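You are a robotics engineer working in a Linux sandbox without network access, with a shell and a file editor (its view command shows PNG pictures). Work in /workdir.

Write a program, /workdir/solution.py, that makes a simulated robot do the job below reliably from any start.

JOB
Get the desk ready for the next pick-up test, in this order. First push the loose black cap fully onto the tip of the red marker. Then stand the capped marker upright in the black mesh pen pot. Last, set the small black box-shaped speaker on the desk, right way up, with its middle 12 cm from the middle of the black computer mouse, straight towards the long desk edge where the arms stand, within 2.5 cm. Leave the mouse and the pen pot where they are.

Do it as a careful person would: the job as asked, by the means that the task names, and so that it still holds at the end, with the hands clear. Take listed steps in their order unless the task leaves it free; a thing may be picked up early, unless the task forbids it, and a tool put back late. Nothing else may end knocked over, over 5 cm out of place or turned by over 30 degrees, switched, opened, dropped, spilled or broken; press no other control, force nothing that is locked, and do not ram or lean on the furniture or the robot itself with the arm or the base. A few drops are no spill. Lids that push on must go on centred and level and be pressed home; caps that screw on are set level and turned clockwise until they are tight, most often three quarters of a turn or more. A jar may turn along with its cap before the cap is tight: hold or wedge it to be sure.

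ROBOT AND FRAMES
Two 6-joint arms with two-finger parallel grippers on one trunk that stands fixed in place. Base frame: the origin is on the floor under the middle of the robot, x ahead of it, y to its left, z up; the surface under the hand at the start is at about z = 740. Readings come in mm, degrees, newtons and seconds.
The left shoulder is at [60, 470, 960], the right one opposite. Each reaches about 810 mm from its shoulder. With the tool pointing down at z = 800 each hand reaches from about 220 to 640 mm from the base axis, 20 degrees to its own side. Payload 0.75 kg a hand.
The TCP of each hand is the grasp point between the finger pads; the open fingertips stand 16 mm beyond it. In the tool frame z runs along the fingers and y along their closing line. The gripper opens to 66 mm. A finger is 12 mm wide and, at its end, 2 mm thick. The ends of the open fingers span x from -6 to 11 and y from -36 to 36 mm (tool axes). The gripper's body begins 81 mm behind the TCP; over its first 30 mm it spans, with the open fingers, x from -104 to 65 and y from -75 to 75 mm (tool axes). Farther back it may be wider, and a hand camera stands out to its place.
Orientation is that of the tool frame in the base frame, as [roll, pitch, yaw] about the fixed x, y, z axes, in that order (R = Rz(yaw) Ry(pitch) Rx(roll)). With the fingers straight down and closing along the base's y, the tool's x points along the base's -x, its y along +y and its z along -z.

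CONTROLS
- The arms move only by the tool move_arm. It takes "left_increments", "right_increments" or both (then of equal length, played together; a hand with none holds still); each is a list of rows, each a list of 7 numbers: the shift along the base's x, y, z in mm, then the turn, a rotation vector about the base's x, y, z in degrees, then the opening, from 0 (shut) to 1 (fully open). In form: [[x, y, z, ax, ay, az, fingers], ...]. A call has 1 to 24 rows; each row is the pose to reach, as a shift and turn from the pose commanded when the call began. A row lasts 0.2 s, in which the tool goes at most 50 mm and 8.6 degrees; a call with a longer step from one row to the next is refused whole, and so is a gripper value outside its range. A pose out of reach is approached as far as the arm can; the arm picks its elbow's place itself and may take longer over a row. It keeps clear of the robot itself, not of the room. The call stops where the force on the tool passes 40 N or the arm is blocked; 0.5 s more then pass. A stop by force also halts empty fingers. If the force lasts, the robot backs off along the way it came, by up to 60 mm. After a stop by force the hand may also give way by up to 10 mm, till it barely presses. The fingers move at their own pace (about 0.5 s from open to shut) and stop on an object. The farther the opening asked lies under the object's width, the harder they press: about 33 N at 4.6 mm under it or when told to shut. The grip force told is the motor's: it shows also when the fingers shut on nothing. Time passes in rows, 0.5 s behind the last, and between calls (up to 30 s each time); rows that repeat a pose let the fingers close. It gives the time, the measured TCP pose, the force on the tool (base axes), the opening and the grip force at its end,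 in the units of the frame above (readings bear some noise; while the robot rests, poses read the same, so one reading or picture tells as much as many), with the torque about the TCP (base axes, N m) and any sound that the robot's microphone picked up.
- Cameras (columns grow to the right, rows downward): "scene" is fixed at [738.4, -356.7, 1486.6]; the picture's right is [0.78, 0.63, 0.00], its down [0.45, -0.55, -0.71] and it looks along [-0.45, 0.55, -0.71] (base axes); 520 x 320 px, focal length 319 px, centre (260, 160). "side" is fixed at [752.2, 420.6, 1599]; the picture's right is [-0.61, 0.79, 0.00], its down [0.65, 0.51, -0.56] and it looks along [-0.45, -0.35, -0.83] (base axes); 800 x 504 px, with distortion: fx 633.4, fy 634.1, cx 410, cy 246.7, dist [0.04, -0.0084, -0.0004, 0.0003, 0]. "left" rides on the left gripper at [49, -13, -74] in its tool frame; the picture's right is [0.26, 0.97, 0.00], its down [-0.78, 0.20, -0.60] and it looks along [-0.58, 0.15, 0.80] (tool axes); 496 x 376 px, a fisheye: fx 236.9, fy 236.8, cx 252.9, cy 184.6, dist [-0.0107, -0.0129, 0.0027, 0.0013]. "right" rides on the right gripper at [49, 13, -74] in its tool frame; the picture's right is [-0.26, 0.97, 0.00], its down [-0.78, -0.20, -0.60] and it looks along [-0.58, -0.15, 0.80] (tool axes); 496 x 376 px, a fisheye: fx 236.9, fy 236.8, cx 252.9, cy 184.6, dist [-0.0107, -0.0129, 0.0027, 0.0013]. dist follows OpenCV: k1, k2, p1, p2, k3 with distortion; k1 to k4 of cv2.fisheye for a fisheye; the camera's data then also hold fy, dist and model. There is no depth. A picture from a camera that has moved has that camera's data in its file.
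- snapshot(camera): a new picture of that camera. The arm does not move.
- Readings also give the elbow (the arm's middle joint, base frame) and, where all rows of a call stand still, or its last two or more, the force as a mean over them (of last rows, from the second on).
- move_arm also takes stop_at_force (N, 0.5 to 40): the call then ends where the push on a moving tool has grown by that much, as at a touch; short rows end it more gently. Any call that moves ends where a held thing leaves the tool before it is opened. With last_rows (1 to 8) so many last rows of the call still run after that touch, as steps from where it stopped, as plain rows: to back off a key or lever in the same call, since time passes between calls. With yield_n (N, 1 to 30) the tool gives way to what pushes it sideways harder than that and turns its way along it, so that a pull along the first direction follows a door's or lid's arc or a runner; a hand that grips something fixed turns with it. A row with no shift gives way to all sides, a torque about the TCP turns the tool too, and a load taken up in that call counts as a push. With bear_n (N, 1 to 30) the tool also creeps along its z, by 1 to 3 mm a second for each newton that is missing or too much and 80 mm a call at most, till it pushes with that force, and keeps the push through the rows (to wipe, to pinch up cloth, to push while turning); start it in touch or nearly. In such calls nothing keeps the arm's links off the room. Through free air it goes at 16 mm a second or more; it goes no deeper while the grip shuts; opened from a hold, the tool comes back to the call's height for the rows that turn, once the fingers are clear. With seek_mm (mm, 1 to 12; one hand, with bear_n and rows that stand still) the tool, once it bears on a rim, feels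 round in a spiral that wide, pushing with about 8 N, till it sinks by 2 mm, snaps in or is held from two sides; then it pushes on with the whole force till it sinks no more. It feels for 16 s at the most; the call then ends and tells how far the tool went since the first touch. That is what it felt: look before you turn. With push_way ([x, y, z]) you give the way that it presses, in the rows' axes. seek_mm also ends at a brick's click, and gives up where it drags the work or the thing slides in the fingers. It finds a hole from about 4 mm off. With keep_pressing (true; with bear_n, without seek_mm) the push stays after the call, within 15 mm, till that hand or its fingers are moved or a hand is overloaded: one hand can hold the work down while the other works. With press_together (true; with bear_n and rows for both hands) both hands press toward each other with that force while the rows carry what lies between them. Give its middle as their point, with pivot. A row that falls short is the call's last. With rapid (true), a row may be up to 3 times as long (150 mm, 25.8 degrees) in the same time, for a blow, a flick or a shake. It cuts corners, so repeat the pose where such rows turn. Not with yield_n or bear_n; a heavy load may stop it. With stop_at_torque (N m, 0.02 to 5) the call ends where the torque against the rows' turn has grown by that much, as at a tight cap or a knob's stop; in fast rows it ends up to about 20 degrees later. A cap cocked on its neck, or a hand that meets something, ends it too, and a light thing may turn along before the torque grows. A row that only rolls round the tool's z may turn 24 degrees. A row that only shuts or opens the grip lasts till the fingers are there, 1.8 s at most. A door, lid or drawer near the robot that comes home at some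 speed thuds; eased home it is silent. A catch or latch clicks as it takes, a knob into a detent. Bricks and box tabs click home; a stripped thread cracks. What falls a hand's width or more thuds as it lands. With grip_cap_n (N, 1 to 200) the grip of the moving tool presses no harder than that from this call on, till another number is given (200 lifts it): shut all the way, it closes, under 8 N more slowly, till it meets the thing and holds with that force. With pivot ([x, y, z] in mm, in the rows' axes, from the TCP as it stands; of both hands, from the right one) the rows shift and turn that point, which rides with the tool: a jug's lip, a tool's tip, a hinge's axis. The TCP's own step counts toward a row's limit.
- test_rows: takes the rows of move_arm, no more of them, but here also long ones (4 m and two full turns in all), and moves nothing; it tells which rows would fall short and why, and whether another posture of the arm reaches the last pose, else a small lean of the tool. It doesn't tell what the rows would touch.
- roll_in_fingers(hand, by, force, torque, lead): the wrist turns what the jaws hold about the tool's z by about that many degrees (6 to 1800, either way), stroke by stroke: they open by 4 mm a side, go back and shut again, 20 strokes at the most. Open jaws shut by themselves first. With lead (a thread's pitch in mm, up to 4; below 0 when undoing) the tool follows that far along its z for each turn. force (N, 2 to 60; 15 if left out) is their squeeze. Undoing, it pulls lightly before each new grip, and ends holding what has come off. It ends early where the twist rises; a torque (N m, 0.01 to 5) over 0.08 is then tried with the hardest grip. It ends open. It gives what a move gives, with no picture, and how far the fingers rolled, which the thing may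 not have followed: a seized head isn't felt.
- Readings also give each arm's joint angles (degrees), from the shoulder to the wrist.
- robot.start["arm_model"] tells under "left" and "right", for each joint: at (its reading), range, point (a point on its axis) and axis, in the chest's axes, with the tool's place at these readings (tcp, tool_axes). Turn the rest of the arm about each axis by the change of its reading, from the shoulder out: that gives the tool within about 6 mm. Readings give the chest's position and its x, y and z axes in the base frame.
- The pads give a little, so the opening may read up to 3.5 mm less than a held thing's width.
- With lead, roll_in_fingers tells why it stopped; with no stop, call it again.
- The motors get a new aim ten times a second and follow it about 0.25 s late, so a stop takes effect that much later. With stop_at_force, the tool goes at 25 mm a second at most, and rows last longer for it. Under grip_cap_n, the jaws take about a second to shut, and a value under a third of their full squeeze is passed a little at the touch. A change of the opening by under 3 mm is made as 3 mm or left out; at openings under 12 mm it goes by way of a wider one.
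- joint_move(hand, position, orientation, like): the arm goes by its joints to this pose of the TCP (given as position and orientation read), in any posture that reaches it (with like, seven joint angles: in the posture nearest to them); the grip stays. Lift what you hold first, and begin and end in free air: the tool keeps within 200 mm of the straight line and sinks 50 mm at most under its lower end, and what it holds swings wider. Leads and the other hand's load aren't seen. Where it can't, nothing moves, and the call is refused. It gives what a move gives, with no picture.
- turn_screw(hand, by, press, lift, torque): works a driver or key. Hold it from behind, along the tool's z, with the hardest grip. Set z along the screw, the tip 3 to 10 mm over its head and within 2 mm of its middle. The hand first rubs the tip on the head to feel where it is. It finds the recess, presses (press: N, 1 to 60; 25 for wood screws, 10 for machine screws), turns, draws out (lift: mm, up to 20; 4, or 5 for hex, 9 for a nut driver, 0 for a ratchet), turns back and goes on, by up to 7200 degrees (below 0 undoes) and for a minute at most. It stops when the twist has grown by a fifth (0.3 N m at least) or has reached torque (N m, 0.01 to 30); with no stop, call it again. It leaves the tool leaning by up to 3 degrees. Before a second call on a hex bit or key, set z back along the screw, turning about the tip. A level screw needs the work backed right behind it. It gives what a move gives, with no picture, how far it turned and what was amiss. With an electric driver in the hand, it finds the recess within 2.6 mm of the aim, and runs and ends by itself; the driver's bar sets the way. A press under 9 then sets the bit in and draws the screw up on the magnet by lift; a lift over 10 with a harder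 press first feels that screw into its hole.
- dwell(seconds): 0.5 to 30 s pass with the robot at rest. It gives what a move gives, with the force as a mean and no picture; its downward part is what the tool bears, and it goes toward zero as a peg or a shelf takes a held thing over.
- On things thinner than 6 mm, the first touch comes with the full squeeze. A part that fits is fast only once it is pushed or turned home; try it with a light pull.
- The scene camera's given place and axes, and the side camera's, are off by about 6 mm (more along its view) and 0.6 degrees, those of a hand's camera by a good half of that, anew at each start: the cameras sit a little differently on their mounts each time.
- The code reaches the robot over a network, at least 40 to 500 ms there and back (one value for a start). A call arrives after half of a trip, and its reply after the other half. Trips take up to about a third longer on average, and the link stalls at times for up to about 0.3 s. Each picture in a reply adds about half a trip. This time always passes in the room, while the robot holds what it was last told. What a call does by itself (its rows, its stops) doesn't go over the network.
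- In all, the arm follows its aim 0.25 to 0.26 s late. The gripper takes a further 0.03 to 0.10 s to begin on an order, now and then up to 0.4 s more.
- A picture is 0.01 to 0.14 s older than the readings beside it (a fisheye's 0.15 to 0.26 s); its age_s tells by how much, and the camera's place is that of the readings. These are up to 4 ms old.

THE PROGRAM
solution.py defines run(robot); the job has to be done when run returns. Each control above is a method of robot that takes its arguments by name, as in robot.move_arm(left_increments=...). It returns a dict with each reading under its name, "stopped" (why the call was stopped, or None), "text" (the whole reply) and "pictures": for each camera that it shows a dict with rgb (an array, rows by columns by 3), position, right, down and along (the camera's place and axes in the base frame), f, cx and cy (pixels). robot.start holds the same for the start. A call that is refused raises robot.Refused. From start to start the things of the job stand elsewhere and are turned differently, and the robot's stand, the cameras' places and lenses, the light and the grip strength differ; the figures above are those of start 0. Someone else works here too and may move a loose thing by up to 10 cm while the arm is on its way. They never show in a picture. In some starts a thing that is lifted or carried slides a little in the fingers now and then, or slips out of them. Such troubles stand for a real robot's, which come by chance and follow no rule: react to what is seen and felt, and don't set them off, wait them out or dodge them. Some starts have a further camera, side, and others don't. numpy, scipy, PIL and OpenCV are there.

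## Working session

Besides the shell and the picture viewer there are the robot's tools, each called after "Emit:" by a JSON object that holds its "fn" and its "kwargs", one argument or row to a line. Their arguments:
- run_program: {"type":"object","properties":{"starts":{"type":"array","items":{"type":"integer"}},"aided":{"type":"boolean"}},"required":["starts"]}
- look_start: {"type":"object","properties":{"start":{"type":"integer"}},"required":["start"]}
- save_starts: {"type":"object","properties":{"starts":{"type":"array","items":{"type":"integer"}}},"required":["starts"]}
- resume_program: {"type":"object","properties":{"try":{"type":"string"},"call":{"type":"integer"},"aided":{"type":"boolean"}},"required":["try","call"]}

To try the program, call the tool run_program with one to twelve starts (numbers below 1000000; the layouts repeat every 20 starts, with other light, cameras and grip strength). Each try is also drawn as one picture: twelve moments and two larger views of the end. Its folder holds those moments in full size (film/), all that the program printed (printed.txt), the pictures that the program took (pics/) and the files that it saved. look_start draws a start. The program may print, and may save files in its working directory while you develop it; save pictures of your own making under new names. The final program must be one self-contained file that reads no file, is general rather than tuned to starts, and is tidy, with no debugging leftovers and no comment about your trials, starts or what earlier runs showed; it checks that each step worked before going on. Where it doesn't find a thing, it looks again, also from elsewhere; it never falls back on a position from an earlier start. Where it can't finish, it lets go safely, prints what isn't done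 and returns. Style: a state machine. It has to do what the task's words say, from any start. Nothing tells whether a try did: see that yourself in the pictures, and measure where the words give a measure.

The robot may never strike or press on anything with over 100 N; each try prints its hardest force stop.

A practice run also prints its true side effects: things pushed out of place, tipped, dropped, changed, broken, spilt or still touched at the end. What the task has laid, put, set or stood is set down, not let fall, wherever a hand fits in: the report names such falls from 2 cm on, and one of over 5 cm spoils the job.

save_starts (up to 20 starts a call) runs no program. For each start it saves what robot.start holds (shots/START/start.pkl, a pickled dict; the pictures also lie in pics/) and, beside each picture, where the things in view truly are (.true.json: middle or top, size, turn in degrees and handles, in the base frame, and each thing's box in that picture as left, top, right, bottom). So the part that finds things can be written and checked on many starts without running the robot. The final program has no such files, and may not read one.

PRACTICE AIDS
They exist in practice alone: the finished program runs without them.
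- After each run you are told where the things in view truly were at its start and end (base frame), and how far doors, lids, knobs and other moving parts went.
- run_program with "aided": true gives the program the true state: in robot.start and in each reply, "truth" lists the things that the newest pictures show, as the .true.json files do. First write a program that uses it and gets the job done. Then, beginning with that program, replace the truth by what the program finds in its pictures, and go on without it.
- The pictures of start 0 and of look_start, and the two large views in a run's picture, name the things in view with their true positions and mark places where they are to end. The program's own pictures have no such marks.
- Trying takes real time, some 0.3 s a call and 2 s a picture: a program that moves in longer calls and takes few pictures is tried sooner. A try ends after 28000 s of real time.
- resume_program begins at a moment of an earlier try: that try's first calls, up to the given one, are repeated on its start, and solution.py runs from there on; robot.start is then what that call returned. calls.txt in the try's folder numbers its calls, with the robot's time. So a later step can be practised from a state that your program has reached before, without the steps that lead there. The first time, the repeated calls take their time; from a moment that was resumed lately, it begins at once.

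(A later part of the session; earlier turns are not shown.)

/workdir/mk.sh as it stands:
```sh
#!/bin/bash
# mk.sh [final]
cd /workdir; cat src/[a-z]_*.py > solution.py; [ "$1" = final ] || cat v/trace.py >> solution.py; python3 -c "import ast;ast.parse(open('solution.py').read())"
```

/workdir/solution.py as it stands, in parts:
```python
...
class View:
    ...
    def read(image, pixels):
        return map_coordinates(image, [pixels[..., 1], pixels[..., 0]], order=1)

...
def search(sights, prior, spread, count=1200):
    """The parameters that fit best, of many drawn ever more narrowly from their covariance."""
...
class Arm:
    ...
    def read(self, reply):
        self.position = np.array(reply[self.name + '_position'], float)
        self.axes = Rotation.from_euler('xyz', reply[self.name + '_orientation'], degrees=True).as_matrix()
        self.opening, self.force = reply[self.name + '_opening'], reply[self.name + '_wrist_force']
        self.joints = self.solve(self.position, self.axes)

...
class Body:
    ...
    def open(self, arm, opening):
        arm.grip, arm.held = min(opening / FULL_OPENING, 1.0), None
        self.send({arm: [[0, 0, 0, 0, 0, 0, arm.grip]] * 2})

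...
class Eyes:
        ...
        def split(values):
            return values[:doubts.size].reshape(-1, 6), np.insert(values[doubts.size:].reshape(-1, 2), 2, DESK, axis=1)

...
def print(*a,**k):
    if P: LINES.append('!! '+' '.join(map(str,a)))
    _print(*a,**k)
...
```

```bash
cd /workdir; cat src/g_join.py
```

```text
# ---------------------------------------------------------------- capping

class Join:
    """Guides the cap onto the marker, with each hand's camera watching both parts.

    It keeps 19 values with their covariance: how the marker and the cap sit in their fingers (5 each),
    how far the cap's hand is from where it is read (3), and how each hand is skewed (3 each).
    """
    DOUBT = np.r_[Held.DOUBT, Held.DOUBT, [7] * 3, [2.5] * 6]
    DRIFT = np.r_[[0.5, 0.05, 0.3, 0.4, 0.1] * 2, [0.7] * 3, [0.3] * 6]

    def __init__(self, body, eyes, holder, capper):
        self.body, self.eyes, self.hands = body, eyes, (holder, capper)
        self.holds = [holder.held, capper.held]
        self.values, self.spread = np.zeros(19), np.diag(self.DOUBT ** 2)
        body.rest()
        dark = eyes.view(holder.name).maps[BLACK]       # before the cap comes: what might be taken for it
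        self.light_behind = cv2.dilate(dark, np.ones((5, 5))) < 0.5

    def hand(self, k, values):
        """True axes and position of the marker's hand (0) or the cap's (1)."""
        arm = self.hands[k]
        return turn(values[..., 13 + 3 * k:16 + 3 * k]) @ arm.axes, arm.position + k * values[..., 10:13]

    def in_fingers(self, k, values):
        return self.holds[k].moved(values[..., 5 * k:5 * k + 5])

    def part(self, k, values):
        """True axes and origin of the marker (0) or the cap (1)."""
        (axes, position), (held_axes, origin) = self.hand(k, values), self.in_fingers(k, values)
        return axes @ held_axes, position + apply(axes, origin)

    def seen_from(self, k, values, axes, origin):
        """Where a true pose appears to be from one of the hands."""
        hand_axes, position = self.hand(k, values)
        return self.hands[k].carried(inverse(hand_axes) @ axes, apply(inverse(hand_axes), origin - position))

    def offset(self):
        """Where the mouth is from the tip, in the marker's axes."""
        axes, tip = self.part(0, self.values)
        return (self.part(1, self.values)[1] - tip) @ axes

    def tilt(self):
        """The turn that would set the cap along the marker."""
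        return np.degrees(np.cross(self.part(0, self.values)[0][:, 0], self.part(1, self.values)[0][:, 0]))

    def sights(self):
        """The marker and the cap from their own hands, then from the other's."""
        gap = self.offset()[0]

        def bare_marker(eye):
            shadow = 7 * max(eye[0] - gap, 0) / norm(eye[1:])
            return only(marker_outline(eye), lambda p: p[:, 0] < max(gap - shadow - 1.5, -100))

        def bare_cap(eye):
            """Without the part of the mouth's rim that the marker's neck covers."""
            depth = 4 - gap if eye[0] > 0 else -1
            neck = np.interp(depth, [-1, 0, 20], [0, 2.5, 6])
            return only(cap_outline(eye), lambda p: (p[:, 0] < -0.5) | (abs(p @ unit(np.cross(X, eye))) >= neck))

        views = []
        for k, arm in enumerate(self.hands):
            other = self.hands[1 - k]
            centres, radii = other.spheres(loaded=False)
            axes, position = self.hand(1 - k, self.values)
            centres = position + (centres - other.position) @ other.axes @ axes.T
            views.append(self.eyes.view(arm.name, masked=[arm], loaded=False))
            views[k].hide(self.seen_from(k, self.values, axes, centres)[1], radii + 2)
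        for_cap = copy(views[0])
        for_cap.open = for_cap.open * self.light_behind
        return [Sight(view, (bare_marker, bare_cap)[part],
                      lambda v, k=k, part=part: self.seen_from(k, v, *self.part(part, v)))
                for view, k, part in ((views[0], 0, 0), (views[1], 1, 1), (views[1], 1, 0), (for_cap, 0, 1))]

    def look(self):
        """Update the values from a picture of each hand's camera; gives how well each sight fits."""
        self.body.rest()
        sights, reaches = self.sights(), (2.5, 2, 1.5, 1, 0.8)
        best = fit(sights, self.values, self.spread + np.diag(self.DRIFT ** 2), None, reaches)
        scores = np.array([sight.score(best[0], 1.2) for sight in sights])
        for widening in (1, 2.2):
            prior = fresh = self.values, np.diag((self.DOUBT * np.repeat([1, widening, 1], [10, 3, 6])) ** 2)
            for count in (2, 3, 4):
                first = search(sights[:count], fresh[0], fresh[1] + 0.05 * np.diag(self.DOUBT ** 2), 500)
                fresh = fit(sights[:count], *prior, first, reaches)
            fresh_scores = np.array([sight.score(fresh[0], 1.2) for sight in sights])
            if fresh_scores.sum() > scores.sum() + 0.12:
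                best, scores = fresh, fresh_scores
            if scores[2] > 0.3:
                break
        self.values, self.spread = best
        return scores

    def aim(self, gap, shift=np.zeros(3)):
        """The pose, as read, in which the cap's hand holds the mouth on the marker's line at a gap."""
        capper, twist = self.hands[1], turn(self.tilt())
        axes, tip = self.part(0, self.values)
        hand_axes, position = self.hand(1, self.values)
        goal = tip + axes @ (gap * X + shift) - twist @ (self.part(1, self.values)[1] - position)
        return capper.position + goal - position, capper.axes @ hand_axes.T @ twist @ hand_axes

    def move_to(self, gap, within):
        """Move the mouth to a gap and look; gives whether the pictures show the parts well enough for that gap."""
        self.body.reach(self.hands[1], *self.aim(gap), within, 8, self.in_fingers(1, self.values)[1])
        scores = self.look()
        return min(scores[:3]) > 0.22 and (gap > 0 or scores[3] > 0.1)

    def close_in(self, gap, miss, tilt):
        """Move the mouth to a gap, and correct it till the pictures show it that well in line."""
        for attempt in range(5):
            if not self.move_to(gap, max(0.5 * miss, 1.2)):
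                raise Trouble('the hand cameras have lost sight of the cap or the marker')
            error = self.offset() - gap * X
            if abs(error[0]) < 3.5 and norm(error[1:]) < miss + 0.4 * attempt and norm(self.tilt()) < tilt + attempt:
                return
            if gap < 0 and attempt and norm(error[1:]) > 5:     # the cap is dragging the tip about
                break
        raise Trouble('the cap does not come into line with the marker')

    def squeeze(self, joints, force):
        """Tell both arms as far past these postures as makes them push the parts together with a force."""
        axes, tip = self.part(0, self.values)
        self.body.command({arm: np.linspace(arm.command, q + arm.sag + arm.lean_for(way * force * axes[:, 0], tip), 5)
                           [[1, 2, 3, 4, 4]] for arm, q, way in zip(self.hands, joints, (1, -1))})

    def stroke(self, gaps, shift=np.zeros(3)):
        """Move the cap along the marker's line, with shoulder and elbow at rest, which would stick and jerk."""
        capper, mouth = self.hands[1], self.in_fingers(1, self.values)[1]
        capper.slack[1:3] *= 0.3
        self.body.follow(capper, [capper.solve_lightly(*self.aim(gap, shift), mouth) for gap in gaps], free=False)

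    def slide_on(self, random):
        """Bring the cap over the tip, and dab lightly here and there till it passes the step on the marker's neck."""
        if not any(self.move_to(gap, 3) for gap in (24, 12, 1)):
            raise Trouble('the hand cameras do not show both the cap and the marker')
        if norm(self.offset()[1:]) > 0.5 * self.offset()[0]:
            self.close_in(18, 6, 6)
        for stage in ((11, 3, 4), (2, 1.8, 3)):
            self.close_in(*stage)
        for _ in range(8):
            self.close_in(-8, 1.8, 2.5)
            shift = np.zeros(3)
            for attempt in range(4):
                trial = np.append(0, random.normal(0, 0.4 if attempt else 0, 2))
                self.stroke((-7, -7, -7, -9, -11, -13, -15, -17, -19), shift + trial)
                if self.offset()[0] < -16.5:
                    self.stroke((-21, -24, -27), shift)
                    if self.offset()[0] < -21:
                        return
                if norm(self.tilt()) > 5 or norm(self.offset()[1:]) > 4:
                    break
                shift[1:] -= 0.3 * (self.offset() - trial)[1:]
            self.stroke((-12, -7, -7))
        raise Trouble('the cap catches on the marker')

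    def press(self):
        """Push the cap home, harder and harder till it snaps on."""
        holder, capper = self.hands
        joints = holder.joints, capper.solve(*self.aim(-CAP_DEPTH))
        self.body.heard = ''
        for force in (5, 12, 18, 23, 27, 31, 35):
            self.squeeze(joints, force)
            if 'snap' in self.body.heard or self.offset()[0] < -3 - CAP_DEPTH or norm(self.offset()[1:]) > 6:
                break
        joints = holder.joints, capper.joints
        self.squeeze(joints, 8)
        self.squeeze(joints, 0)
        self.spread = self.spread + np.diag((3 * self.DRIFT) ** 2)
        self.look()
        short = self.offset() + CAP_DEPTH * X
        if short[0] > (4 if 'snap' in self.body.heard else 0.5) or norm(short[1:]) > 4:
            raise Trouble('the cap has not gone home')

    def catch(self):
        """Take hold again of a cap that has slipped out of the fingers and hangs on the tip."""
        capper, gap, axes = self.hands[1], self.offset()[0], self.holds[1].axes
        self.holds[1] = Held(CAP, axes, PINCH + 0.6 * CAP_LENGTH * axes[:, 0])
        self.values[5:10] = 0
        self.body.open(capper, 30)
        self.body.reach(capper, *self.aim(gap), step=8)
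        self.body.shut(capper)
        if capper.opening > CAP.size[1] - 5:
            capper.held = self.holds[1]

    def draw_apart(self):
        """Draw the cap straight off the tip."""
        holder, capper = self.hands
        if holder.held and not capper.held and self.offset()[0] < -6:
            self.catch()
        if holder.held and capper.held:
            way = max(FIRST_GAP - self.offset()[0], 0) * self.part(0, self.values)[0][:, 0]
            self.body.glide(capper, capper.position + way, capper.axes, step=10)
```

```bash
cd /workdir; ./mk.sh final; cp solution.py keep_054.py; cat > v/lint.py <<'EOF'
import ast,re,collections
s=open('/workdir/solution.py').read(); t=ast.parse(s)
print('lines',s.count('\n'),'long',[i+1 for i,l in enumerate(s.split('\n')) if len(l)>120])
words=collections.Counter(re.findall(r'[A-Za-z_]\w*',s))
names=set()
for n in ast.walk(t):
    if isinstance(n,(ast.FunctionDef,ast.ClassDef)): names.add(n.name)
    if isinstance(n,ast.Name) and isinstance(n.ctx,ast.Store): names.add(n.id)
    if isinstance(n,ast.Attribute) and isinstance(n.ctx,ast.Store): names.add(n.attr)
    if isinstance(n,ast.alias): names.add(n.asname or n.name)
    if isinstance(n,ast.arg): names.add(n.arg)
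print('once',[n for n in names if words[n]<2])
for f in ast.walk(t):
    if isinstance(f,ast.FunctionDef):
        st={n.id for n in ast.walk(f) if isinstance(n,ast.Name) and isinstance(n.ctx,ast.Store)}|{a.arg for a in f.args.args}
        ld={n.id for n in ast.walk(f) if isinstance(n,ast.Name) and isinstance(n.ctx,ast.Load)}
        if st-ld-{'_','self'}: print(f.name,st-ld-{'_','self'})
print([l for l in s.split('\n') if re.search(r'truth|open\(.*[\'"]|pickle|start ?\d|debug|TODO',l)])
EOF
python3 v/lint.py
```

```text
lines 1937 long []
once []
[]
```

Emit:
{"fn": "run_program", "kwargs": {
  "starts": [220,221,222,223,224,225,226,227,228,229,230,231]
}}

```text
start 220: the program ran to its end; ended at 312 s after 229 calls; force stops 0; side effects: none; picture: runs/054_start220/film.png
truly, at the start (base frame, mm): red marker middle [463.0, 50.0, 746.0], turned -90.0 degrees; pen pot middle [360.0, 299.0, 789.0], turned -23.0 degrees; small speaker middle [591.0, 209.0, 750.0], turned 121.0 degrees; desk top [645.0, -300.0, 740.0], turned -90.0 degrees; computer mouse middle [556.0, -44.0, 760.0], turned -89.0 degrees; red marker cap middle [550.0, 30.0, 765.0], turned -90.0 degrees; main mouse button middle [582.0, -30.0, 763.0], turned to -0.0 degrees (shut 0.0, open 2.0); menu mouse button middle [586.0, -55.0, 762.0], turned to -0.0 degrees (shut 0.0, open 2.0); scroll wheel middle [587.0, -42.0, 761.0], turned to -0.0 degrees (shut 0.0, open 360.0); mouse mat middle [570.0, 370.0, 742.0], turned -87.0 degrees
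truly, at the end (base frame, mm): red marker middle [377.0, 316.0, 807.0], turned 39.0 degrees; pen pot middle [360.0, 299.0, 789.0], turned -23.0 degrees; small speaker middle [437.0, -43.0, 750.0], turned 126.0 degrees; desk top [645.0, -300.0, 740.0], turned -90.0 degrees; computer mouse middle [556.0, -44.0, 760.0], turned -89.0 degrees; red marker cap middle [384.0, 321.0, 856.0], turned 13.0 degrees; mouse mat middle [570.0, 370.0, 742.0], turned -87.0 degrees; menu mouse button middle [586.0, -55.0, 762.0], turned to -0.0 degrees (shut 0.0, open 2.0); small usb plug middle [642.0, -312.0, 772.0], turned -2.0 degrees; scroll wheel middle [587.0, -42.0, 761.0], turned to -0.0 degrees (shut 0.0, open 360.0); board usb socket middle [641.0, -349.0, 772.0], slid to 0.0 (shut 0.0, open 0.0); main mouse button middle [582.0, -30.0, 763.0], turned to -0.0 degrees (shut 0.0, open 2.0); eighth lead plug middle [669.0, -400.0, 785.0], turned -92.0 degrees; seventh lead plug middle [676.0, -389.0, 785.0], turned -92.0 degrees; first signal lead middle [584.0, -520.0, 779.0]; first lead plug middle [556.0, -526.0, 756.0], turned -70.0 degrees
truly, parts that move: main mouse button turns from 0 (shut) to 2 (open) degrees: -0 at the start, -0 to -0 on the way, -0 at the end; menu mouse button turns from 0 (shut) to 2 (open) degrees: -0 at the start, -0 to -0 on the way, -0 at the end; scroll wheel turns from 0 (shut) to 360 (open) degrees: -0 at the start, -0 to -0 on the way, -0 at the end; board usb socket slides from 0 (shut) to 0 (open) mm: 0 at the start, 0 to 0 on the way, 0 at the end; forward arrow key slides from 0 (shut) to 2 (open) mm: -0 at the start, -0 to -0 on the way, -0 at the end; space key slides from 0 (shut) to 2 (open) mm: -0 at the start, -0 to -0 on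 the way, -0 at the end; second shift key slides from 0 (shut) to 2 (open) mm: -0 at the start, -0 to -0 on the way, -0 at the end; board power socket slides from 0 (shut) to 0 (open) mm: 0 at the start, 0 to 0 on the way, 0 at the end
The desk is ready.

start 221: the program ran to its end; ended at 626 s after 405 calls; force stops 0; side effects: none; picture: runs/054_start221/film.png
truly, at the start (base frame, mm): red marker middle [413.0, 0.0, 746.0], turned -90.0 degrees; pen pot middle [437.0, 79.0, 789.0], turned 167.0 degrees; small speaker middle [646.0, 113.0, 750.0], turned 170.0 degrees; desk top [595.0, -350.0, 740.0], turned -90.0 degrees; computer mouse middle [505.0, -84.0, 760.0], turned -89.0 degrees; red marker cap middle [500.0, -20.0, 765.0], turned -90.0 degrees; menu mouse button middle [535.0, -96.0, 762.0], turned to -0.0 degrees (shut 0.0, open 2.0); main mouse button middle [531.0, -71.0, 763.0], turned to -0.0 degrees (shut 0.0, open 2.0); scroll wheel middle [536.0, -83.0, 761.0], turned to -0.0 degrees (shut 0.0, open 360.0); mouse mat middle [520.0, 320.0, 742.0], turned -87.0 degrees; small usb plug middle [592.0, -362.0, 772.0], turned -2.0 degrees
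truly, at the end (base frame, mm): red marker middle [415.0, 65.0, 807.0], turned -136.0 degrees; pen pot middle [433.0, 76.0, 789.0], turned 168.0 degrees; small speaker middle [384.0, -88.0, 750.0], turned 161.0 degrees; desk top [595.0, -350.0, 740.0], turned -90.0 degrees; computer mouse middle [505.0, -84.0, 760.0], turned -89.0 degrees; red marker cap middle [405.0, 58.0, 855.0], turned -147.0 degrees; mouse mat middle [520.0, 320.0, 742.0], turned -87.0 degrees; menu mouse button middle [535.0, -96.0, 762.0], turned to -0.0 degrees (shut 0.0, open 2.0); scroll wheel middle [536.0, -83.0, 761.0], turned to -0.0 degrees (shut 0.0, open 360.0); main mouse button middle [531.0, -71.0, 763.0], turned to -0.0 degrees (shut 0.0, open 2.0); small usb plug middle [592.0, -362.0, 772.0], turned -2.0 degrees; board usb socket middle [591.0, -399.0, 772.0], slid to 0.0 (shut 0.0, open 0.0); round power plug middle [645.0, -384.0, 774.0], turned -2.0 degrees; seventh lead plug middle [626.0, -438.0, 785.0], turned -92.0 degrees; eighth lead plug middle [619.0, -450.0, 785.0], turned -92.0 degrees; usb cable middle [665.0, -235.0, 747.0]
truly, parts that move: menu mouse button turns from 0 (shut) to 2 (open) degrees: -0 at the start, -0 to -0 on the way, -0 at the end; main mouse button turns from 0 (shut) to 2 (open) degrees: -0 at the start, -0 to -0 on the way, -0 at the end; scroll wheel turns from 0 (shut) to 360 (open) degrees: -0 at the start, -0 to -0 on the way, -0 at the end; board usb socket slides from 0 (shut) to 0 (open) mm: 0 at the start, 0 to 0 on the way, 0 at the end; board power socket slides from 0 (shut) to 0 (open) mm: 0 at the start, 0 to 0 on the way, 0 at the end; second charger bay slides from 0 (shut) to 0 (open) mm: -0 at the start, -0 to -0 on the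 way, -0 at the end; first charger bay slides from 0 (shut) to 0 (open) mm: -0 at the start, -0 to -0 on the way, -0 at the end; back arrow key slides from 0 (shut) to 2 (open) mm: -0 at the start, -0 to -0 on the way, -0 at the end
cap_marker: the hand cameras have lost sight of the cap or the marker
survey: moved meanwhile: speaker
The desk is ready.

start 222: the program ran to its end; ended at 559 s after 314 calls; force stops 0; side effects: none; picture: runs/054_start222/film.png
truly, at the start (base frame, mm): red marker middle [413.0, 50.0, 746.0], turned -90.0 degrees; pen pot middle [408.0, 158.0, 789.0], turned -68.0 degrees; small speaker middle [608.0, 171.0, 750.0], turned 144.0 degrees; desk top [595.0, -300.0, 740.0], turned -90.0 degrees; computer mouse middle [468.0, -105.0, 760.0], turned -89.0 degrees; main mouse button middle [494.0, -92.0, 763.0], turned to -0.0 degrees (shut 0.0, open 2.0); scroll wheel middle [499.0, -104.0, 761.0], turned to -0.0 degrees (shut 0.0, open 360.0); menu mouse button middle [498.0, -117.0, 762.0], turned to -0.0 degrees (shut 0.0, open 2.0); red marker cap middle [500.0, 30.0, 765.0], turned -90.0 degrees; small usb plug middle [592.0, -312.0, 772.0], turned -2.0 degrees; usb cable middle [665.0, -185.0, 747.0]
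truly, at the end (base frame, mm): red marker middle [431.0, 167.0, 807.0], turned 19.0 degrees; pen pot middle [408.0, 158.0, 789.0], turned -68.0 degrees; small speaker middle [349.0, -111.0, 750.0], turned 118.0 degrees; desk top [595.0, -300.0, 740.0], turned -90.0 degrees; computer mouse middle [468.0, -105.0, 760.0], turned -89.0 degrees; red marker cap middle [439.0, 170.0, 857.0], turned -49.0 degrees; menu mouse button middle [498.0, -117.0, 762.0], turned to -0.0 degrees (shut 0.0, open 2.0); scroll wheel middle [499.0, -104.0, 761.0], turned to -0.0 degrees (shut 0.0, open 360.0); main mouse button middle [494.0, -92.0, 763.0], turned to -0.0 degrees (shut 0.0, open 2.0); small usb plug middle [592.0, -312.0, 772.0], turned -2.0 degrees; mouse mat middle [520.0, 370.0, 742.0], turned -87.0 degrees; board usb socket middle [591.0, -349.0, 772.0], slid to 0.0 (shut 0.0, open 0.0); seventh lead plug middle [626.0, -389.0, 785.0], turned -92.0 degrees; round power plug middle [645.0, -334.0, 774.0], turned -2.0 degrees; green circuit board middle [626.0, -393.0, 769.0], turned -92.0 degrees; board power socket middle [645.0, -350.0, 774.0], slid to 0.0 (shut 0.0, open 0.0)
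truly, parts that move: main mouse button turns from 0 (shut) to 2 (open) degrees: -0 at the start, -0 to -0 on the way, -0 at the end; scroll wheel turns from 0 (shut) to 360 (open) degrees: -0 at the start, -0 to -0 on the way, -0 at the end; menu mouse button turns from 0 (shut) to 2 (open) degrees: -0 at the start, -0 to -0 on the way, -0 at the end; board usb socket slides from 0 (shut) to 0 (open) mm: 0 at the start, 0 to 0 on the way, 0 at the end; second alt key slides from 0 (shut) to 2 (open) mm: -0 at the start, -0 to -0 on the way, -0 at the end; second ctrl key slides from 0 (shut) to 2 (open) mm: -0 at the start, -0 to -0 on the way, -0 at the end; space key slides from 0 (shut) to 2 (open) mm: -0 at the start, -0 to -0 on the way, -0 at the end; board power socket slides from 0 (shut) to 0 (open) mm: 0 at the start, 0 to 0 on the way, 0 at the end
fetch_parts: moved meanwhile: marker
The desk is ready.

start 223: the program ran to its end; ended at 461 s after 285 calls; force stops 0; side effects: none; picture: runs/054_start223/film.png
truly, at the start (base frame, mm): red marker middle [413.0, 0.0, 746.0], turned -90.0 degrees; pen pot middle [324.0, 212.0, 789.0], turned 33.0 degrees; small speaker middle [645.0, 99.0, 750.0], turned -97.0 degrees; desk top [595.0, -350.0, 740.0], turned -90.0 degrees; computer mouse middle [637.0, -137.0, 760.0], turned -89.0 degrees; red marker cap middle [500.0, -20.0, 765.0], turned -90.0 degrees; mouse mat middle [520.0, 320.0, 742.0], turned -87.0 degrees
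truly, at the end (base frame, mm): red marker middle [319.0, 200.0, 807.0], turned -115.0 degrees; pen pot middle [324.0, 212.0, 789.0], turned 34.0 degrees; small speaker middle [515.0, -138.0, 750.0], turned -140.0 degrees; desk top [595.0, -350.0, 740.0], turned -90.0 degrees; computer mouse middle [637.0, -137.0, 760.0], turned -89.0 degrees; red marker cap middle [319.0, 200.0, 857.0], turned -171.0 degrees; mouse mat middle [520.0, 320.0, 742.0], turned -87.0 degrees; small usb plug middle [592.0, -362.0, 772.0], turned -2.0 degrees; round power plug middle [645.0, -384.0, 774.0], turned -2.0 degrees; eighth lead plug middle [619.0, -450.0, 785.0], turned -92.0 degrees; usb cable middle [665.0, -235.0, 747.0]; board power socket middle [645.0, -400.0, 774.0], slid to 0.0 (shut 0.0, open 0.0); menu mouse button middle [667.0, -149.0, 762.0], turned to -0.0 degrees (shut 0.0, open 2.0); green circuit board middle [626.0, -443.0, 769.0], turned -92.0 degrees; main mouse button middle [663.0, -124.0, 763.0], turned to -0.0 degrees (shut 0.0, open 2.0); scroll wheel middle [668.0, -136.0, 761.0], turned to -0.0 degrees (shut 0.0, open 360.0)
truly, parts that move: main mouse button turns from 0 (shut) to 2 (open) degrees: -0 at the start, -0 to -0 on the way, -0 at the end; scroll wheel turns from 0 (shut) to 360 (open) degrees: -0 at the start, -0 to -0 on the way, -0 at the end; menu mouse button turns from 0 (shut) to 2 (open) degrees: -0 at the start, -0 to -0 on the way, -0 at the end; back arrow key slides from 0 (shut) to 2 (open) mm: -0 at the start, -0 to -0 on the way, -0 at the end; second alt key slides from 0 (shut) to 2 (open) mm: -0 at the start, -0 to -0 on the way, -0 at the end; down arrow key slides from 0 (shut) to 2 (open) mm: -0 at the start, -0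 to -0 on the way, -0 at the end; second ctrl key slides from 0 (shut) to 2 (open) mm: -0 at the start, -0 to -0 on the way, -0 at the end; board power socket slides from 0 (shut) to 0 (open) mm: 0 at the start, 0 to 0 on the way, 0 at the end
The desk is ready.

start 224: the program ran to its end; ended at 392 s after 264 calls; force stops 0; side effects: none; picture: runs/054_start224/film.png
truly, at the start (base frame, mm): red marker middle [463.0, 50.0, 746.0], turned -90.0 degrees; pen pot middle [325.0, 84.0, 789.0], turned 171.0 degrees; small speaker middle [510.0, 162.0, 750.0], turned 103.0 degrees; desk top [645.0, -300.0, 740.0], turned -90.0 degrees; computer mouse middle [677.0, 40.0, 760.0], turned -89.0 degrees; red marker cap middle [550.0, 30.0, 765.0], turned -90.0 degrees; mouse mat middle [570.0, 370.0, 742.0], turned -87.0 degrees
truly, at the end (base frame, mm): red marker middle [334.0, 59.0, 807.0], turned -74.0 degrees; pen pot middle [325.0, 84.0, 789.0], turned 171.0 degrees; small speaker middle [552.0, 41.0, 750.0], turned 141.0 degrees; desk top [645.0, -300.0, 740.0], turned -90.0 degrees; computer mouse middle [677.0, 40.0, 760.0], turned -89.0 degrees; red marker cap middle [336.0, 53.0, 857.0], turned -47.0 degrees; mouse mat middle [570.0, 370.0, 742.0], turned -87.0 degrees; small usb plug middle [642.0, -312.0, 772.0], turned -2.0 degrees; board usb socket middle [641.0, -349.0, 772.0], slid to 0.0 (shut 0.0, open 0.0); eighth lead plug middle [669.0, -400.0, 785.0], turned -92.0 degrees; seventh lead plug middle [676.0, -389.0, 785.0], turned -92.0 degrees; first signal lead middle [584.0, -520.0, 779.0]; first lead plug middle [556.0, -526.0, 756.0], turned -70.0 degrees; round power plug middle [695.0, -334.0, 774.0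], turned -2.0 degrees; green circuit board middle [676.0, -393.0, 769.0], turned -92.0 degrees; wide tape strip middle [600.0, -476.0, 740.0], turned -90.0 degrees
truly, parts that move: board usb socket slides from 0 (shut) to 0 (open) mm: 0 at the start, 0 to 0 on the way, 0 at the end; main mouse button turns from 0 (shut) to 2 (open) degrees: -0 at the start, -0 to -0 on the way, -0 at the end; scroll wheel turns from 0 (shut) to 360 (open) degrees: -0 at the start, -0 to -0 on the way, -0 at the end; menu mouse button turns from 0 (shut) to 2 (open) degrees: -0 at the start, -0 to -0 on the way, -0 at the end; second alt key slides from 0 (shut) to 2 (open) mm: -0 at the start, -0 to -0 on the way, -0 at the end; space key slides from 0 (shut) to 2 (open) mm: -0 at the start, -0 to -0 on the way, -0 at the end; down arrow key slides from 0 (shut) to 2 (open) mm: -0 at the start, -0 to -0 on the way, -0 at the end; alt key slides from 0 (shut) to 2 (open) mm: -0 at the start, -0 to -0 on the way, -0 at the end
fetch_parts: moved meanwhile: marker
The desk is ready.

start 225: the program ran to its end; ended at 373 s after 241 calls; force stops 0; side effects: none; picture: runs/054_start225/film.png
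truly, at the start (base frame, mm): red marker middle [413.0, -50.0, 746.0], turned -90.0 degrees; pen pot middle [375.0, 90.0, 789.0], turned -26.0 degrees; small speaker middle [578.0, 1.0, 750.0], turned -27.0 degrees; desk top [595.0, -400.0, 740.0], turned -90.0 degrees; computer mouse middle [640.0, -103.0, 760.0], turned -89.0 degrees; red marker cap middle [500.0, -70.0, 765.0], turned -90.0 degrees; mouse mat middle [520.0, 270.0, 742.0], turned -87.0 degrees
truly, at the end (base frame, mm): red marker middle [368.0, 70.0, 807.0], turned -109.0 degrees; pen pot middle [375.0, 90.0, 789.0], turned -26.0 degrees; small speaker middle [512.0, -97.0, 750.0], turned -108.0 degrees; desk top [595.0, -400.0, 740.0], turned -90.0 degrees; computer mouse middle [640.0, -103.0, 760.0], turned -89.0 degrees; red marker cap middle [364.0, 58.0, 855.0], turned -129.0 degrees; mouse mat middle [520.0, 270.0, 742.0], turned -87.0 degrees; small usb plug middle [592.0, -412.0, 772.0], turned -2.0 degrees; board usb socket middle [591.0, -449.0, 772.0], slid to 0.0 (shut 0.0, open 0.0); usb cable middle [665.0, -285.0, 747.0]; round power plug middle [645.0, -434.0, 774.0], turned -2.0 degrees; menu mouse button middle [670.0, -115.0, 762.0], turned to -0.0 degrees (shut 0.0, open 2.0); main mouse button middle [666.0, -90.0, 763.0], turned to -0.0 degrees (shut 0.0, open 2.0); scroll wheel middle [671.0, -102.0, 761.0], turned to -0.0 degrees (shut 0.0, open 360.0); board power socket middle [645.0, -450.0, 774.0], slid to 0.0 (shut 0.0, open 0.0)
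truly, parts that move: main mouse button turns from 0 (shut) to 2 (open) degrees: -0 at the start, -0 to -0 on the way, -0 at the end; scroll wheel turns from 0 (shut) to 360 (open) degrees: -0 at the start, -0 to -0 on the way, -0 at the end; menu mouse button turns from 0 (shut) to 2 (open) degrees: -0 at the start, -0 to -0 on the way, -0 at the end; back arrow key slides from 0 (shut) to 2 (open) mm: -0 at the start, -0 to -0 on the way, -0 at the end; second alt key slides from 0 (shut) to 2 (open) mm: -0 at the start, -0 to -0 on the way, -0 at the end; down arrow key slides from 0 (shut) to 2 (open) mm: -0 at the start, -0 to -0 on the way, -0 at the end; second ctrl key slides from 0 (shut) to 2 (open) mm: -0 at the start, -0 to -0 on the way, -0 at the end; board usb socket slides from 0 (shut) to 0 (open) mm: 0 at the start, 0 to 0 on the way, 0 at the end
The desk is ready.

start 226: the program ran to its end; ended at 347 s after 233 calls; force stops 0; side effects: none; picture: runs/054_start226/film.png
truly, at the start (base frame, mm): red marker middle [413.0, 50.0, 746.0], turned -90.0 degrees; pen pot middle [291.0, 280.0, 789.0], turned -48.0 degrees; small speaker middle [495.0, 214.0, 750.0], turned 103.0 degrees; desk top [595.0, -300.0, 740.0], turned -90.0 degrees; computer mouse middle [641.0, -59.0, 760.0], turned -89.0 degrees; red marker cap middle [500.0, 30.0, 765.0], turned -90.0 degrees; mouse mat middle [520.0, 370.0, 742.0], turned -87.0 degrees
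truly, at the end (base frame, mm): red marker middle [283.0, 256.0, 807.0], turned -108.0 degrees; pen pot middle [291.0, 280.0, 789.0], turned -48.0 degrees; small speaker middle [518.0, -54.0, 750.0], turned 121.0 degrees; desk top [595.0, -300.0, 740.0], turned -90.0 degrees; computer mouse middle [641.0, -59.0, 760.0], turned -89.0 degrees; red marker cap middle [281.0, 248.0, 857.0], turned -129.0 degrees; small usb plug middle [592.0, -312.0, 772.0], turned -2.0 degrees; mouse mat middle [520.0, 370.0, 742.0], turned -87.0 degrees; board usb socket middle [591.0, -349.0, 772.0], slid to 0.0 (shut 0.0, open 0.0); eighth lead plug middle [619.0, -400.0, 785.0], turned -92.0 degrees; seventh lead plug middle [626.0, -389.0, 785.0], turned -92.0 degrees; round power plug middle [645.0, -334.0, 774.0], turned -2.0 degrees; green circuit board middle [626.0, -393.0, 769.0], turned -92.0 degrees; board power socket middle [645.0, -350.0, 774.0], slid to 0.0 (shut 0.0, open 0.0); first signal lead middle [534.0, -520.0, 779.0]; wide tape strip middle [550.0, -476.0, 740.0], turned -90.0 degrees
truly, parts that move: main mouse button turns from 0 (shut) to 2 (open) degrees: -0 at the start, -0 to -0 on the way, -0 at the end; scroll wheel turns from 0 (shut) to 360 (open) degrees: -0 at the start, -0 to -0 on the way, -0 at the end; menu mouse button turns from 0 (shut) to 2 (open) degrees: -0 at the start, -0 to -0 on the way, -0 at the end; back arrow key slides from 0 (shut) to 2 (open) mm: -0 at the start, -0 to -0 on the way, -0 at the end; second alt key slides from 0 (shut) to 2 (open) mm: -0 at the start, -0 to -0 on the way, -0 at the end; down arrow key slides from 0 (shut) to 2 (open) mm: -0 at the start, -0 to -0 on the way, -0 at the end; second ctrl key slides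 from 0 (shut) to 2 (open) mm: -0 at the start, -0 to -0 on the way, -0 at the end; space key slides from 0 (shut) to 2 (open) mm: -0 at the start, -0 to -0 on the way, -0 at the end
The desk is ready.

start 227: the program ran to its end; ended at 324 s after 233 calls; force stops 0; side effects: none; picture: runs/054_start227/film.png
truly, at the start (base frame, mm): red marker middle [413.0, 0.0, 746.0], turned -90.0 degrees; pen pot middle [355.0, 294.0, 789.0], turned 42.0 degrees; small speaker middle [521.0, 143.0, 750.0], turned 22.0 degrees; desk top [595.0, -350.0, 740.0], turned -90.0 degrees; computer mouse middle [452.0, -123.0, 760.0], turned -89.0 degrees; main mouse button middle [478.0, -110.0, 763.0], turned to -0.0 degrees (shut 0.0, open 2.0); scroll wheel middle [483.0, -122.0, 761.0], turned to -0.0 degrees (shut 0.0, open 360.0); menu mouse button middle [482.0, -135.0, 762.0], turned to -0.0 degrees (shut 0.0, open 2.0); red marker cap middle [500.0, -20.0, 765.0], turned -90.0 degrees; mouse mat middle [520.0, 320.0, 742.0], turned -87.0 degrees; small usb plug middle [592.0, -362.0, 772.0], turned -2.0 degrees; usb cable middle [665.0, -235.0, 747.0]
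truly, at the end (base frame, mm): red marker middle [348.0, 271.0, 807.0], turned -108.0 degrees; pen pot middle [355.0, 294.0, 789.0], turned 42.0 degrees; small speaker middle [336.0, -120.0, 750.0], turned -60.0 degrees; desk top [595.0, -350.0, 740.0], turned -90.0 degrees; computer mouse middle [452.0, -123.0, 760.0], turned -89.0 degrees; red marker cap middle [345.0, 262.0, 856.0], turned -126.0 degrees; menu mouse button middle [482.0, -135.0, 762.0], turned to -0.0 degrees (shut 0.0, open 2.0); scroll wheel middle [483.0, -122.0, 761.0], turned to -0.0 degrees (shut 0.0, open 360.0); main mouse button middle [478.0, -110.0, 763.0], turned to -0.0 degrees (shut 0.0, open 2.0); mouse mat middle [520.0, 320.0, 742.0], turned -87.0 degrees; small usb plug middle [592.0, -362.0, 772.0], turned -2.0 degrees; round power plug middle [645.0, -384.0, 774.0], turned -2.0 degrees; seventh lead plug middle [626.0, -439.0, 785.0], turned -92.0 degrees; eighth lead plug middle [618.0, -450.0, 785.0], turned -92.0 degrees; usb cable middle [665.0, -235.0, 747.0]; green circuit board middle [626.0, -443.0, 769.0], turned -92.0 degrees
truly, parts that move: main mouse button turns from 0 (shut) to 2 (open) degrees: -0 at the start, -0 to -0 on the way, -0 at the end; scroll wheel turns from 0 (shut) to 360 (open) degrees: -0 at the start, -0 to -0 on the way, -0 at the end; menu mouse button turns from 0 (shut) to 2 (open) degrees: -0 at the start, -0 to -0 on the way, -0 at the end; space key slides from 0 (shut) to 2 (open) mm: -0 at the start, -0 to -0 on the way, -0 at the end; board usb socket slides from 0 (shut) to 0 (open) mm: 0 at the start, 0 to 0 on the way, 0 at the end; alt key slides from 0 (shut) to 2 (open) mm: -0 at the start, -0 to -0 on the way, -0 at the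 end; n key slides from 0 (shut) to 2 (open) mm: -0 at the start, -0 to -0 on the way, -0 at the end; m key slides from 0 (shut) to 2 (open) mm: -0 at the start, -0 to -0 on the way, -0 at the end
The desk is ready.

start 228: the program ran to its end; ended at 344 s after 227 calls; force stops 0; side effects: none; picture: runs/054_start228/film.png
truly, at the start (base frame, mm): red marker middle [463.0, 0.0, 746.0], turned -90.0 degrees; pen pot middle [333.0, 244.0, 789.0], turned 53.0 degrees; small speaker middle [600.0, 151.0, 750.0], turned 114.0 degrees; desk top [645.0, -350.0, 740.0], turned -90.0 degrees; computer mouse middle [503.0, -149.0, 760.0], turned -89.0 degrees; main mouse button middle [529.0, -136.0, 763.0], turned to -0.0 degrees (shut 0.0, open 2.0); scroll wheel middle [534.0, -148.0, 761.0], turned to -0.0 degrees (shut 0.0, open 360.0); menu mouse button middle [533.0, -161.0, 762.0], turned to -0.0 degrees (shut 0.0, open 2.0); red marker cap middle [550.0, -20.0, 765.0], turned -90.0 degrees; mouse mat middle [570.0, 320.0, 742.0], turned -87.0 degrees
truly, at the end (base frame, mm): red marker middle [342.0, 248.0, 807.0], turned 30.0 degrees; pen pot middle [333.0, 244.0, 789.0], turned 53.0 degrees; small speaker middle [375.0, -156.0, 750.0], turned 129.0 degrees; desk top [645.0, -350.0, 740.0], turned -90.0 degrees; computer mouse middle [503.0, -149.0, 760.0], turned -89.0 degrees; red marker cap middle [342.0, 248.0, 857.0], turned -46.0 degrees; menu mouse button middle [533.0, -161.0, 762.0], turned to -0.0 degrees (shut 0.0, open 2.0); main mouse button middle [529.0, -136.0, 763.0], turned to -0.0 degrees (shut 0.0, open 2.0); scroll wheel middle [534.0, -148.0, 761.0], turned to -0.0 degrees (shut 0.0, open 360.0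); mouse mat middle [570.0, 320.0, 742.0], turned -87.0 degrees; small usb plug middle [642.0, -362.0, 772.0], turned -2.0 degrees
truly, parts that move: main mouse button turns from 0 (shut) to 2 (open) degrees: -0 at the start, -0 to -0 on the way, -0 at the end; scroll wheel turns from 0 (shut) to 360 (open) degrees: -0 at the start, -0 to -0 on the way, -0 at the end; menu mouse button turns from 0 (shut) to 2 (open) degrees: -0 at the start, -0 to -0 on the way, -0 at the end; back arrow key slides from 0 (shut) to 2 (open) mm: -0 at the start, -0 to -0 on the way, -0 at the end; second alt key slides from 0 (shut) to 2 (open) mm: -0 at the start, -0 to -0 on the way, -0 at the end; down arrow key slides from 0 (shut) to 2 (open) mm: -0 at the start, -0 to -0 on the way, -0 at the end; second ctrl key slides from 0 (shut) to 2 (open) mm: -0 at the start, -0 to -0 on the way, -0 at the end; space key slides from 0 (shut) to 2 (open) mm: -0 at the start, -0 to -0 on the way, -0 at the end
The desk is ready.

start 229: the program ran to its end; ended at 402 s after 229 calls; force stops 0; side effects: none; picture: runs/054_start229/film.png
truly, at the start (base frame, mm): red marker middle [413.0, -50.0, 746.0], turned -90.0 degrees; pen pot middle [267.0, 40.0, 789.0], turned 10.0 degrees; small speaker middle [570.0, -69.0, 750.0], turned -155.0 degrees; desk top [595.0, -400.0, 740.0], turned -90.0 degrees; computer mouse middle [617.0, -146.0, 760.0], turned -89.0 degrees; red marker cap middle [500.0, -70.0, 765.0], turned -90.0 degrees; mouse mat middle [520.0, 270.0, 742.0], turned -87.0 degrees
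truly, at the end (base frame, mm): red marker middle [254.0, 21.0, 807.0], turned -118.0 degrees; pen pot middle [267.0, 40.0, 789.0], turned 10.0 degrees; small speaker middle [491.0, -140.0, 750.0], turned 151.0 degrees; desk top [595.0, -400.0, 740.0], turned -90.0 degrees; computer mouse middle [617.0, -146.0, 760.0], turned -89.0 degrees; red marker cap middle [250.0, 12.0, 856.0], turned 177.0 degrees; mouse mat middle [520.0, 270.0, 742.0], turned -87.0 degrees; small usb plug middle [592.0, -412.0, 772.0], turned -2.0 degrees; menu mouse button middle [647.0, -157.0, 762.0], turned to -0.0 degrees (shut 0.0, open 2.0); main mouse button middle [643.0, -132.0, 763.0], turned to -0.0 degrees (shut 0.0, open 2.0); scroll wheel middle [648.0, -144.0, 761.0], turned to -0.0 degrees (shut 0.0, open 360.0); usb cable middle [665.0, -285.0, 747.0]; round power plug middle [645.0, -434.0, 774.0], turned -2.0 degrees; board power socket middle [645.0, -450.0, 774.0], slid to 0.0 (shut 0.0, open 0.0); seventh lead plug middle [626.0, -489.0, 785.0], turned -92.0 degrees; eighth lead plug middle [618.0, -500.0, 785.0], turned -92.0 degrees
truly, parts that move: main mouse button turns from 0 (shut) to 2 (open) degrees: -0 at the start, -0 to -0 on the way, -0 at the end; scroll wheel turns from 0 (shut) to 360 (open) degrees: -0 at the start, -0 to -0 on the way, -0 at the end; menu mouse button turns from 0 (shut) to 2 (open) degrees: -0 at the start, -0 to -0 on the way, -0 at the end; back arrow key slides from 0 (shut) to 2 (open) mm: -0 at the start, -0 to -0 on the way, -0 at the end; second alt key slides from 0 (shut) to 2 (open) mm: -0 at the start, -0 to -0 on the way, -0 at the end; down arrow key slides from 0 (shut) to 2 (open) mm: -0 at the start, -0 to -0 on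 the way, -0 at the end; second ctrl key slides from 0 (shut) to 2 (open) mm: -0 at the start, -0 to -0 on the way, -0 at the end; space key slides from 0 (shut) to 2 (open) mm: -0 at the start, -0 to -0 on the way, -0 at the end
The desk is ready.

start 230: the program ran to its end; ended at 567 s after 313 calls; force stops 0; side effects: none; picture: runs/054_start230/film.png
truly, at the start (base frame, mm): red marker middle [413.0, -50.0, 746.0], turned -90.0 degrees; pen pot middle [330.0, 43.0, 789.0], turned -43.0 degrees; small speaker middle [571.0, 5.0, 750.0], turned -35.0 degrees; desk top [595.0, -400.0, 740.0], turned -90.0 degrees; computer mouse middle [429.0, -190.0, 760.0], turned -89.0 degrees; red marker cap middle [500.0, -70.0, 765.0], turned -90.0 degrees; menu mouse button middle [459.0, -202.0, 762.0], turned to -0.0 degrees (shut 0.0, open 2.0); main mouse button middle [455.0, -177.0, 763.0], turned to -0.0 degrees (shut 0.0, open 2.0); scroll wheel middle [460.0, -189.0, 761.0], turned to -0.0 degrees (shut 0.0, open 360.0); mouse mat middle [520.0, 270.0, 742.0], turned -87.0 degrees; small usb plug middle [592.0, -412.0, 772.0], turned -2.0 degrees
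truly, at the end (base frame, mm): red marker middle [318.0, 22.0, 807.0], turned -117.0 degrees; pen pot middle [330.0, 43.0, 789.0], turned -43.0 degrees; small speaker middle [305.0, -179.0, 750.0], turned -171.0 degrees; desk top [595.0, -400.0, 740.0], turned -90.0 degrees; computer mouse middle [429.0, -190.0, 760.0], turned -89.0 degrees; red marker cap middle [314.0, 14.0, 856.0], turned -145.0 degrees; menu mouse button middle [459.0, -202.0, 762.0], turned to -0.0 degrees (shut 0.0, open 2.0); main mouse button middle [455.0, -177.0, 763.0], turned to -0.0 degrees (shut 0.0, open 2.0); scroll wheel middle [460.0, -189.0, 761.0], turned to -0.0 degrees (shut 0.0, open 360.0); mouse mat middle [520.0, 270.0, 742.0], turned -87.0 degrees; small usb plug middle [592.0, -412.0, 772.0], turned -2.0 degrees; board usb socket middle [591.0, -449.0, 772.0], slid to 0.0 (shut 0.0, open 0.0); usb cable middle [665.0, -285.0, 747.0]; round power plug middle [645.0, -434.0, 774.0], turned -2.0 degrees; board power socket middle [645.0, -450.0, 774.0], slid to 0.0 (shut 0.0, open 0.0)
truly, parts that move: menu mouse button turns from 0 (shut) to 2 (open) degrees: -0 at the start, -0 to -0 on the way, -0 at the end; main mouse button turns from 0 (shut) to 2 (open) degrees: -0 at the start, -0 to -0 on the way, -0 at the end; scroll wheel turns from 0 (shut) to 360 (open) degrees: -0 at the start, -0 to -0 on the way, -0 at the end; board usb socket slides from 0 (shut) to 0 (open) mm: 0 at the start, 0 to 0 on the way, 0 at the end; board power socket slides from 0 (shut) to 0 (open) mm: 0 at the start, 0 to 0 on the way, 0 at the end; back arrow key slides from 0 (shut) to 2 (open) mm: -0 at the start, -0 to -0 on the way, -0 at the end; down arrow key slides from 0 (shut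) to 2 (open) mm: -0 at the start, -0 to -0 on the way, -0 at the end; second alt key slides from 0 (shut) to 2 (open) mm: -0 at the start, -0 to -0 on the way, -0 at the end
fetch_parts: moved meanwhile: marker
The desk is ready.

start 231: the program ran to its end; ended at 439 s after 231 calls; force stops 0; side effects: none; picture: runs/054_start231/film.png
truly, at the start (base frame, mm): red marker middle [413.0, 0.0, 746.0], turned -90.0 degrees; pen pot middle [310.0, 211.0, 789.0], turned -20.0 degrees; small speaker middle [463.0, 53.0, 750.0], turned -14.0 degrees; desk top [595.0, -350.0, 740.0], turned -90.0 degrees; computer mouse middle [423.0, -187.0, 760.0], turned -89.0 degrees; main mouse button middle [449.0, -174.0, 763.0], turned to -0.0 degrees (shut 0.0, open 2.0); scroll wheel middle [454.0, -186.0, 761.0], turned to -0.0 degrees (shut 0.0, open 360.0); menu mouse button middle [453.0, -199.0, 762.0], turned to -0.0 degrees (shut 0.0, open 2.0); red marker cap middle [500.0, -20.0, 765.0], turned -90.0 degrees; small usb plug middle [592.0, -362.0, 772.0], turned -2.0 degrees; usb cable middle [665.0, -235.0, 747.0]
truly, at the end (base frame, mm): red marker middle [324.0, 217.0, 807.0], turned -153.0 degrees; pen pot middle [310.0, 211.0, 789.0], turned -20.0 degrees; small speaker middle [301.0, -182.0, 750.0], turned -170.0 degrees; desk top [595.0, -350.0, 740.0], turned -90.0 degrees; computer mouse middle [423.0, -187.0, 760.0], turned -89.0 degrees; red marker cap middle [324.0, 217.0, 857.0], turned -3.0 degrees; menu mouse button middle [453.0, -199.0, 762.0], turned to -0.0 degrees (shut 0.0, open 2.0); main mouse button middle [449.0, -174.0, 763.0], turned to -0.0 degrees (shut 0.0, open 2.0); scroll wheel middle [454.0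, -186.0, 761.0], turned to -0.0 degrees (shut 0.0, open 360.0); mouse mat middle [520.0, 320.0, 742.0], turned -87.0 degrees; small usb plug middle [592.0, -362.0, 772.0], turned -2.0 degrees; round power plug middle [645.0, -384.0, 774.0], turned -2.0 degrees; seventh lead plug middle [626.0, -438.0, 785.0], turned -92.0 degrees; eighth lead plug middle [619.0, -450.0, 785.0], turned -92.0 degrees; usb cable middle [665.0, -235.0, 747.0]; board power socket middle [645.0, -400.0, 774.0], slid to 0.0 (shut 0.0, open 0.0)
truly, parts that move: main mouse button turns from 0 (shut) to 2 (open) degrees: -0 at the start, -0 to -0 on the way, -0 at the end; scroll wheel turns from 0 (shut) to 360 (open) degrees: -0 at the start, -0 to -0 on the way, -0 at the end; menu mouse button turns from 0 (shut) to 2 (open) degrees: -0 at the start, -0 to -0 on the way, -0 at the end; space key slides from 0 (shut) to 2 (open) mm: -0 at the start, -0 to -0 on the way, -0 at the end; second shift key slides from 0 (shut) to 2 (open) mm: -0 at the start, -0 to -0 on the way, -0 at the end; board power socket slides from 0 (shut) to 0 (open) mm: 0 at the start, 0 to 0 on the way, 0 at the end; second alt key slides from 0 (shut) to 2 (open) mm: -0 at the start, -0 to -0 on the way, -0 at the end; second ctrl key slides from 0 (shut) to 2 (open) mm: -0 at the start, -0 to -0 on the way, -0 at the end
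The desk is ready.
```

View /workdir/runs/054_start221/film.png

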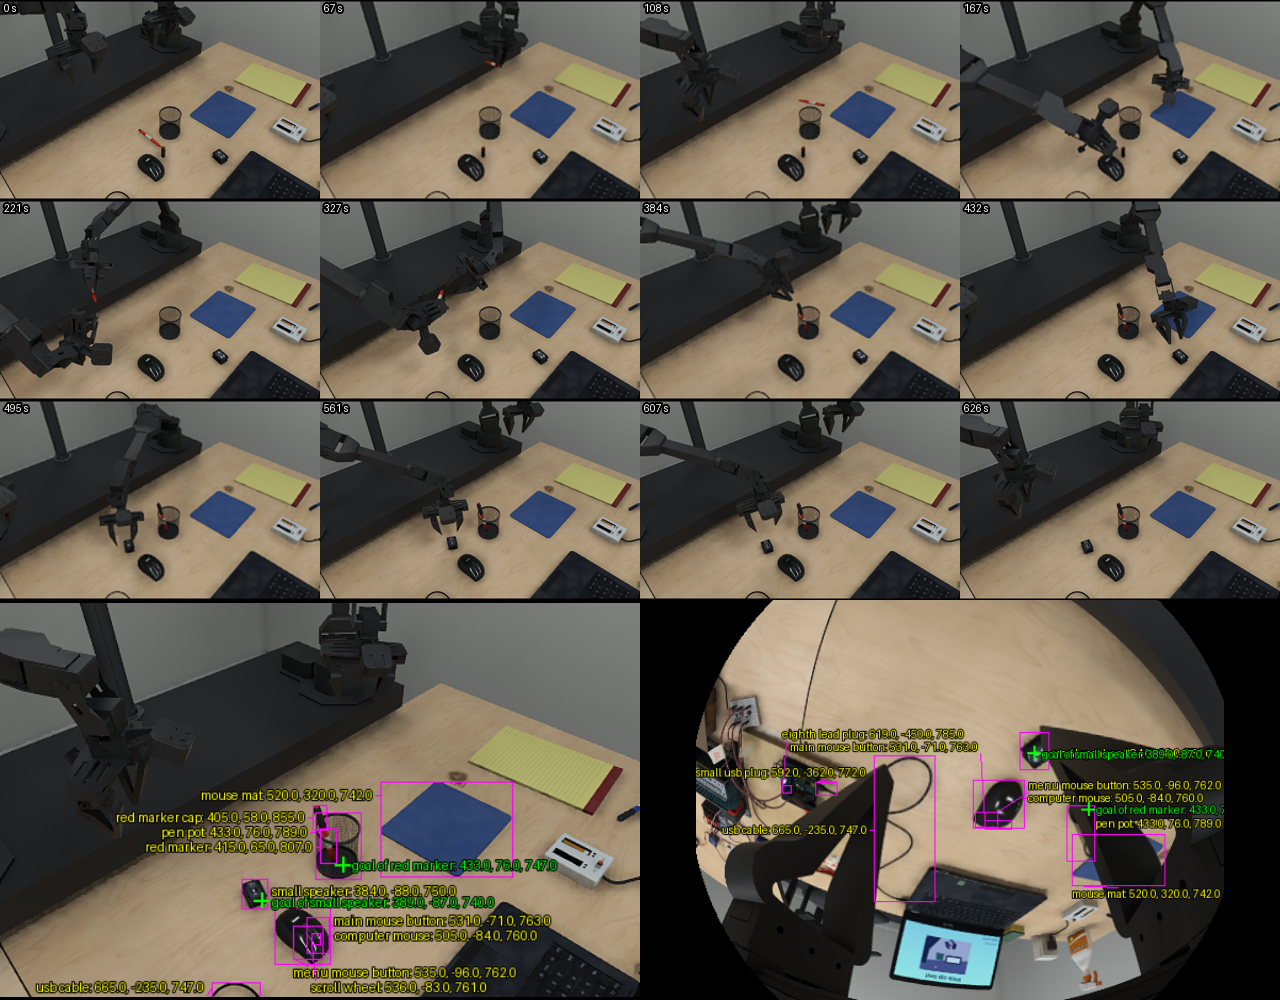

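```bash
cd /workdir; ls runs/054_start221 runs/054_start221/film; ls runs/054_start221/pics | wc -l; head -5 runs/054_start221/calls.txt | cut -c1-200
```

```text
runs/054_start221:
calls.txt
film
film.png
pics
printed.txt
solution.py

runs/054_start221/film:
00_0s.png
01_67s.png
02_108s.png
03_167s.png
04_221s.png
05_327s.png
06_384s.png
07_432s.png
08_495s.png
09_561s.png
10_607s.png
11_626s.png
442
1 9.4 s move_arm
2 9.5 s snapshot
3 9.8 s snapshot
4 10.1 s snapshot
5 10.3 s snapshot
```

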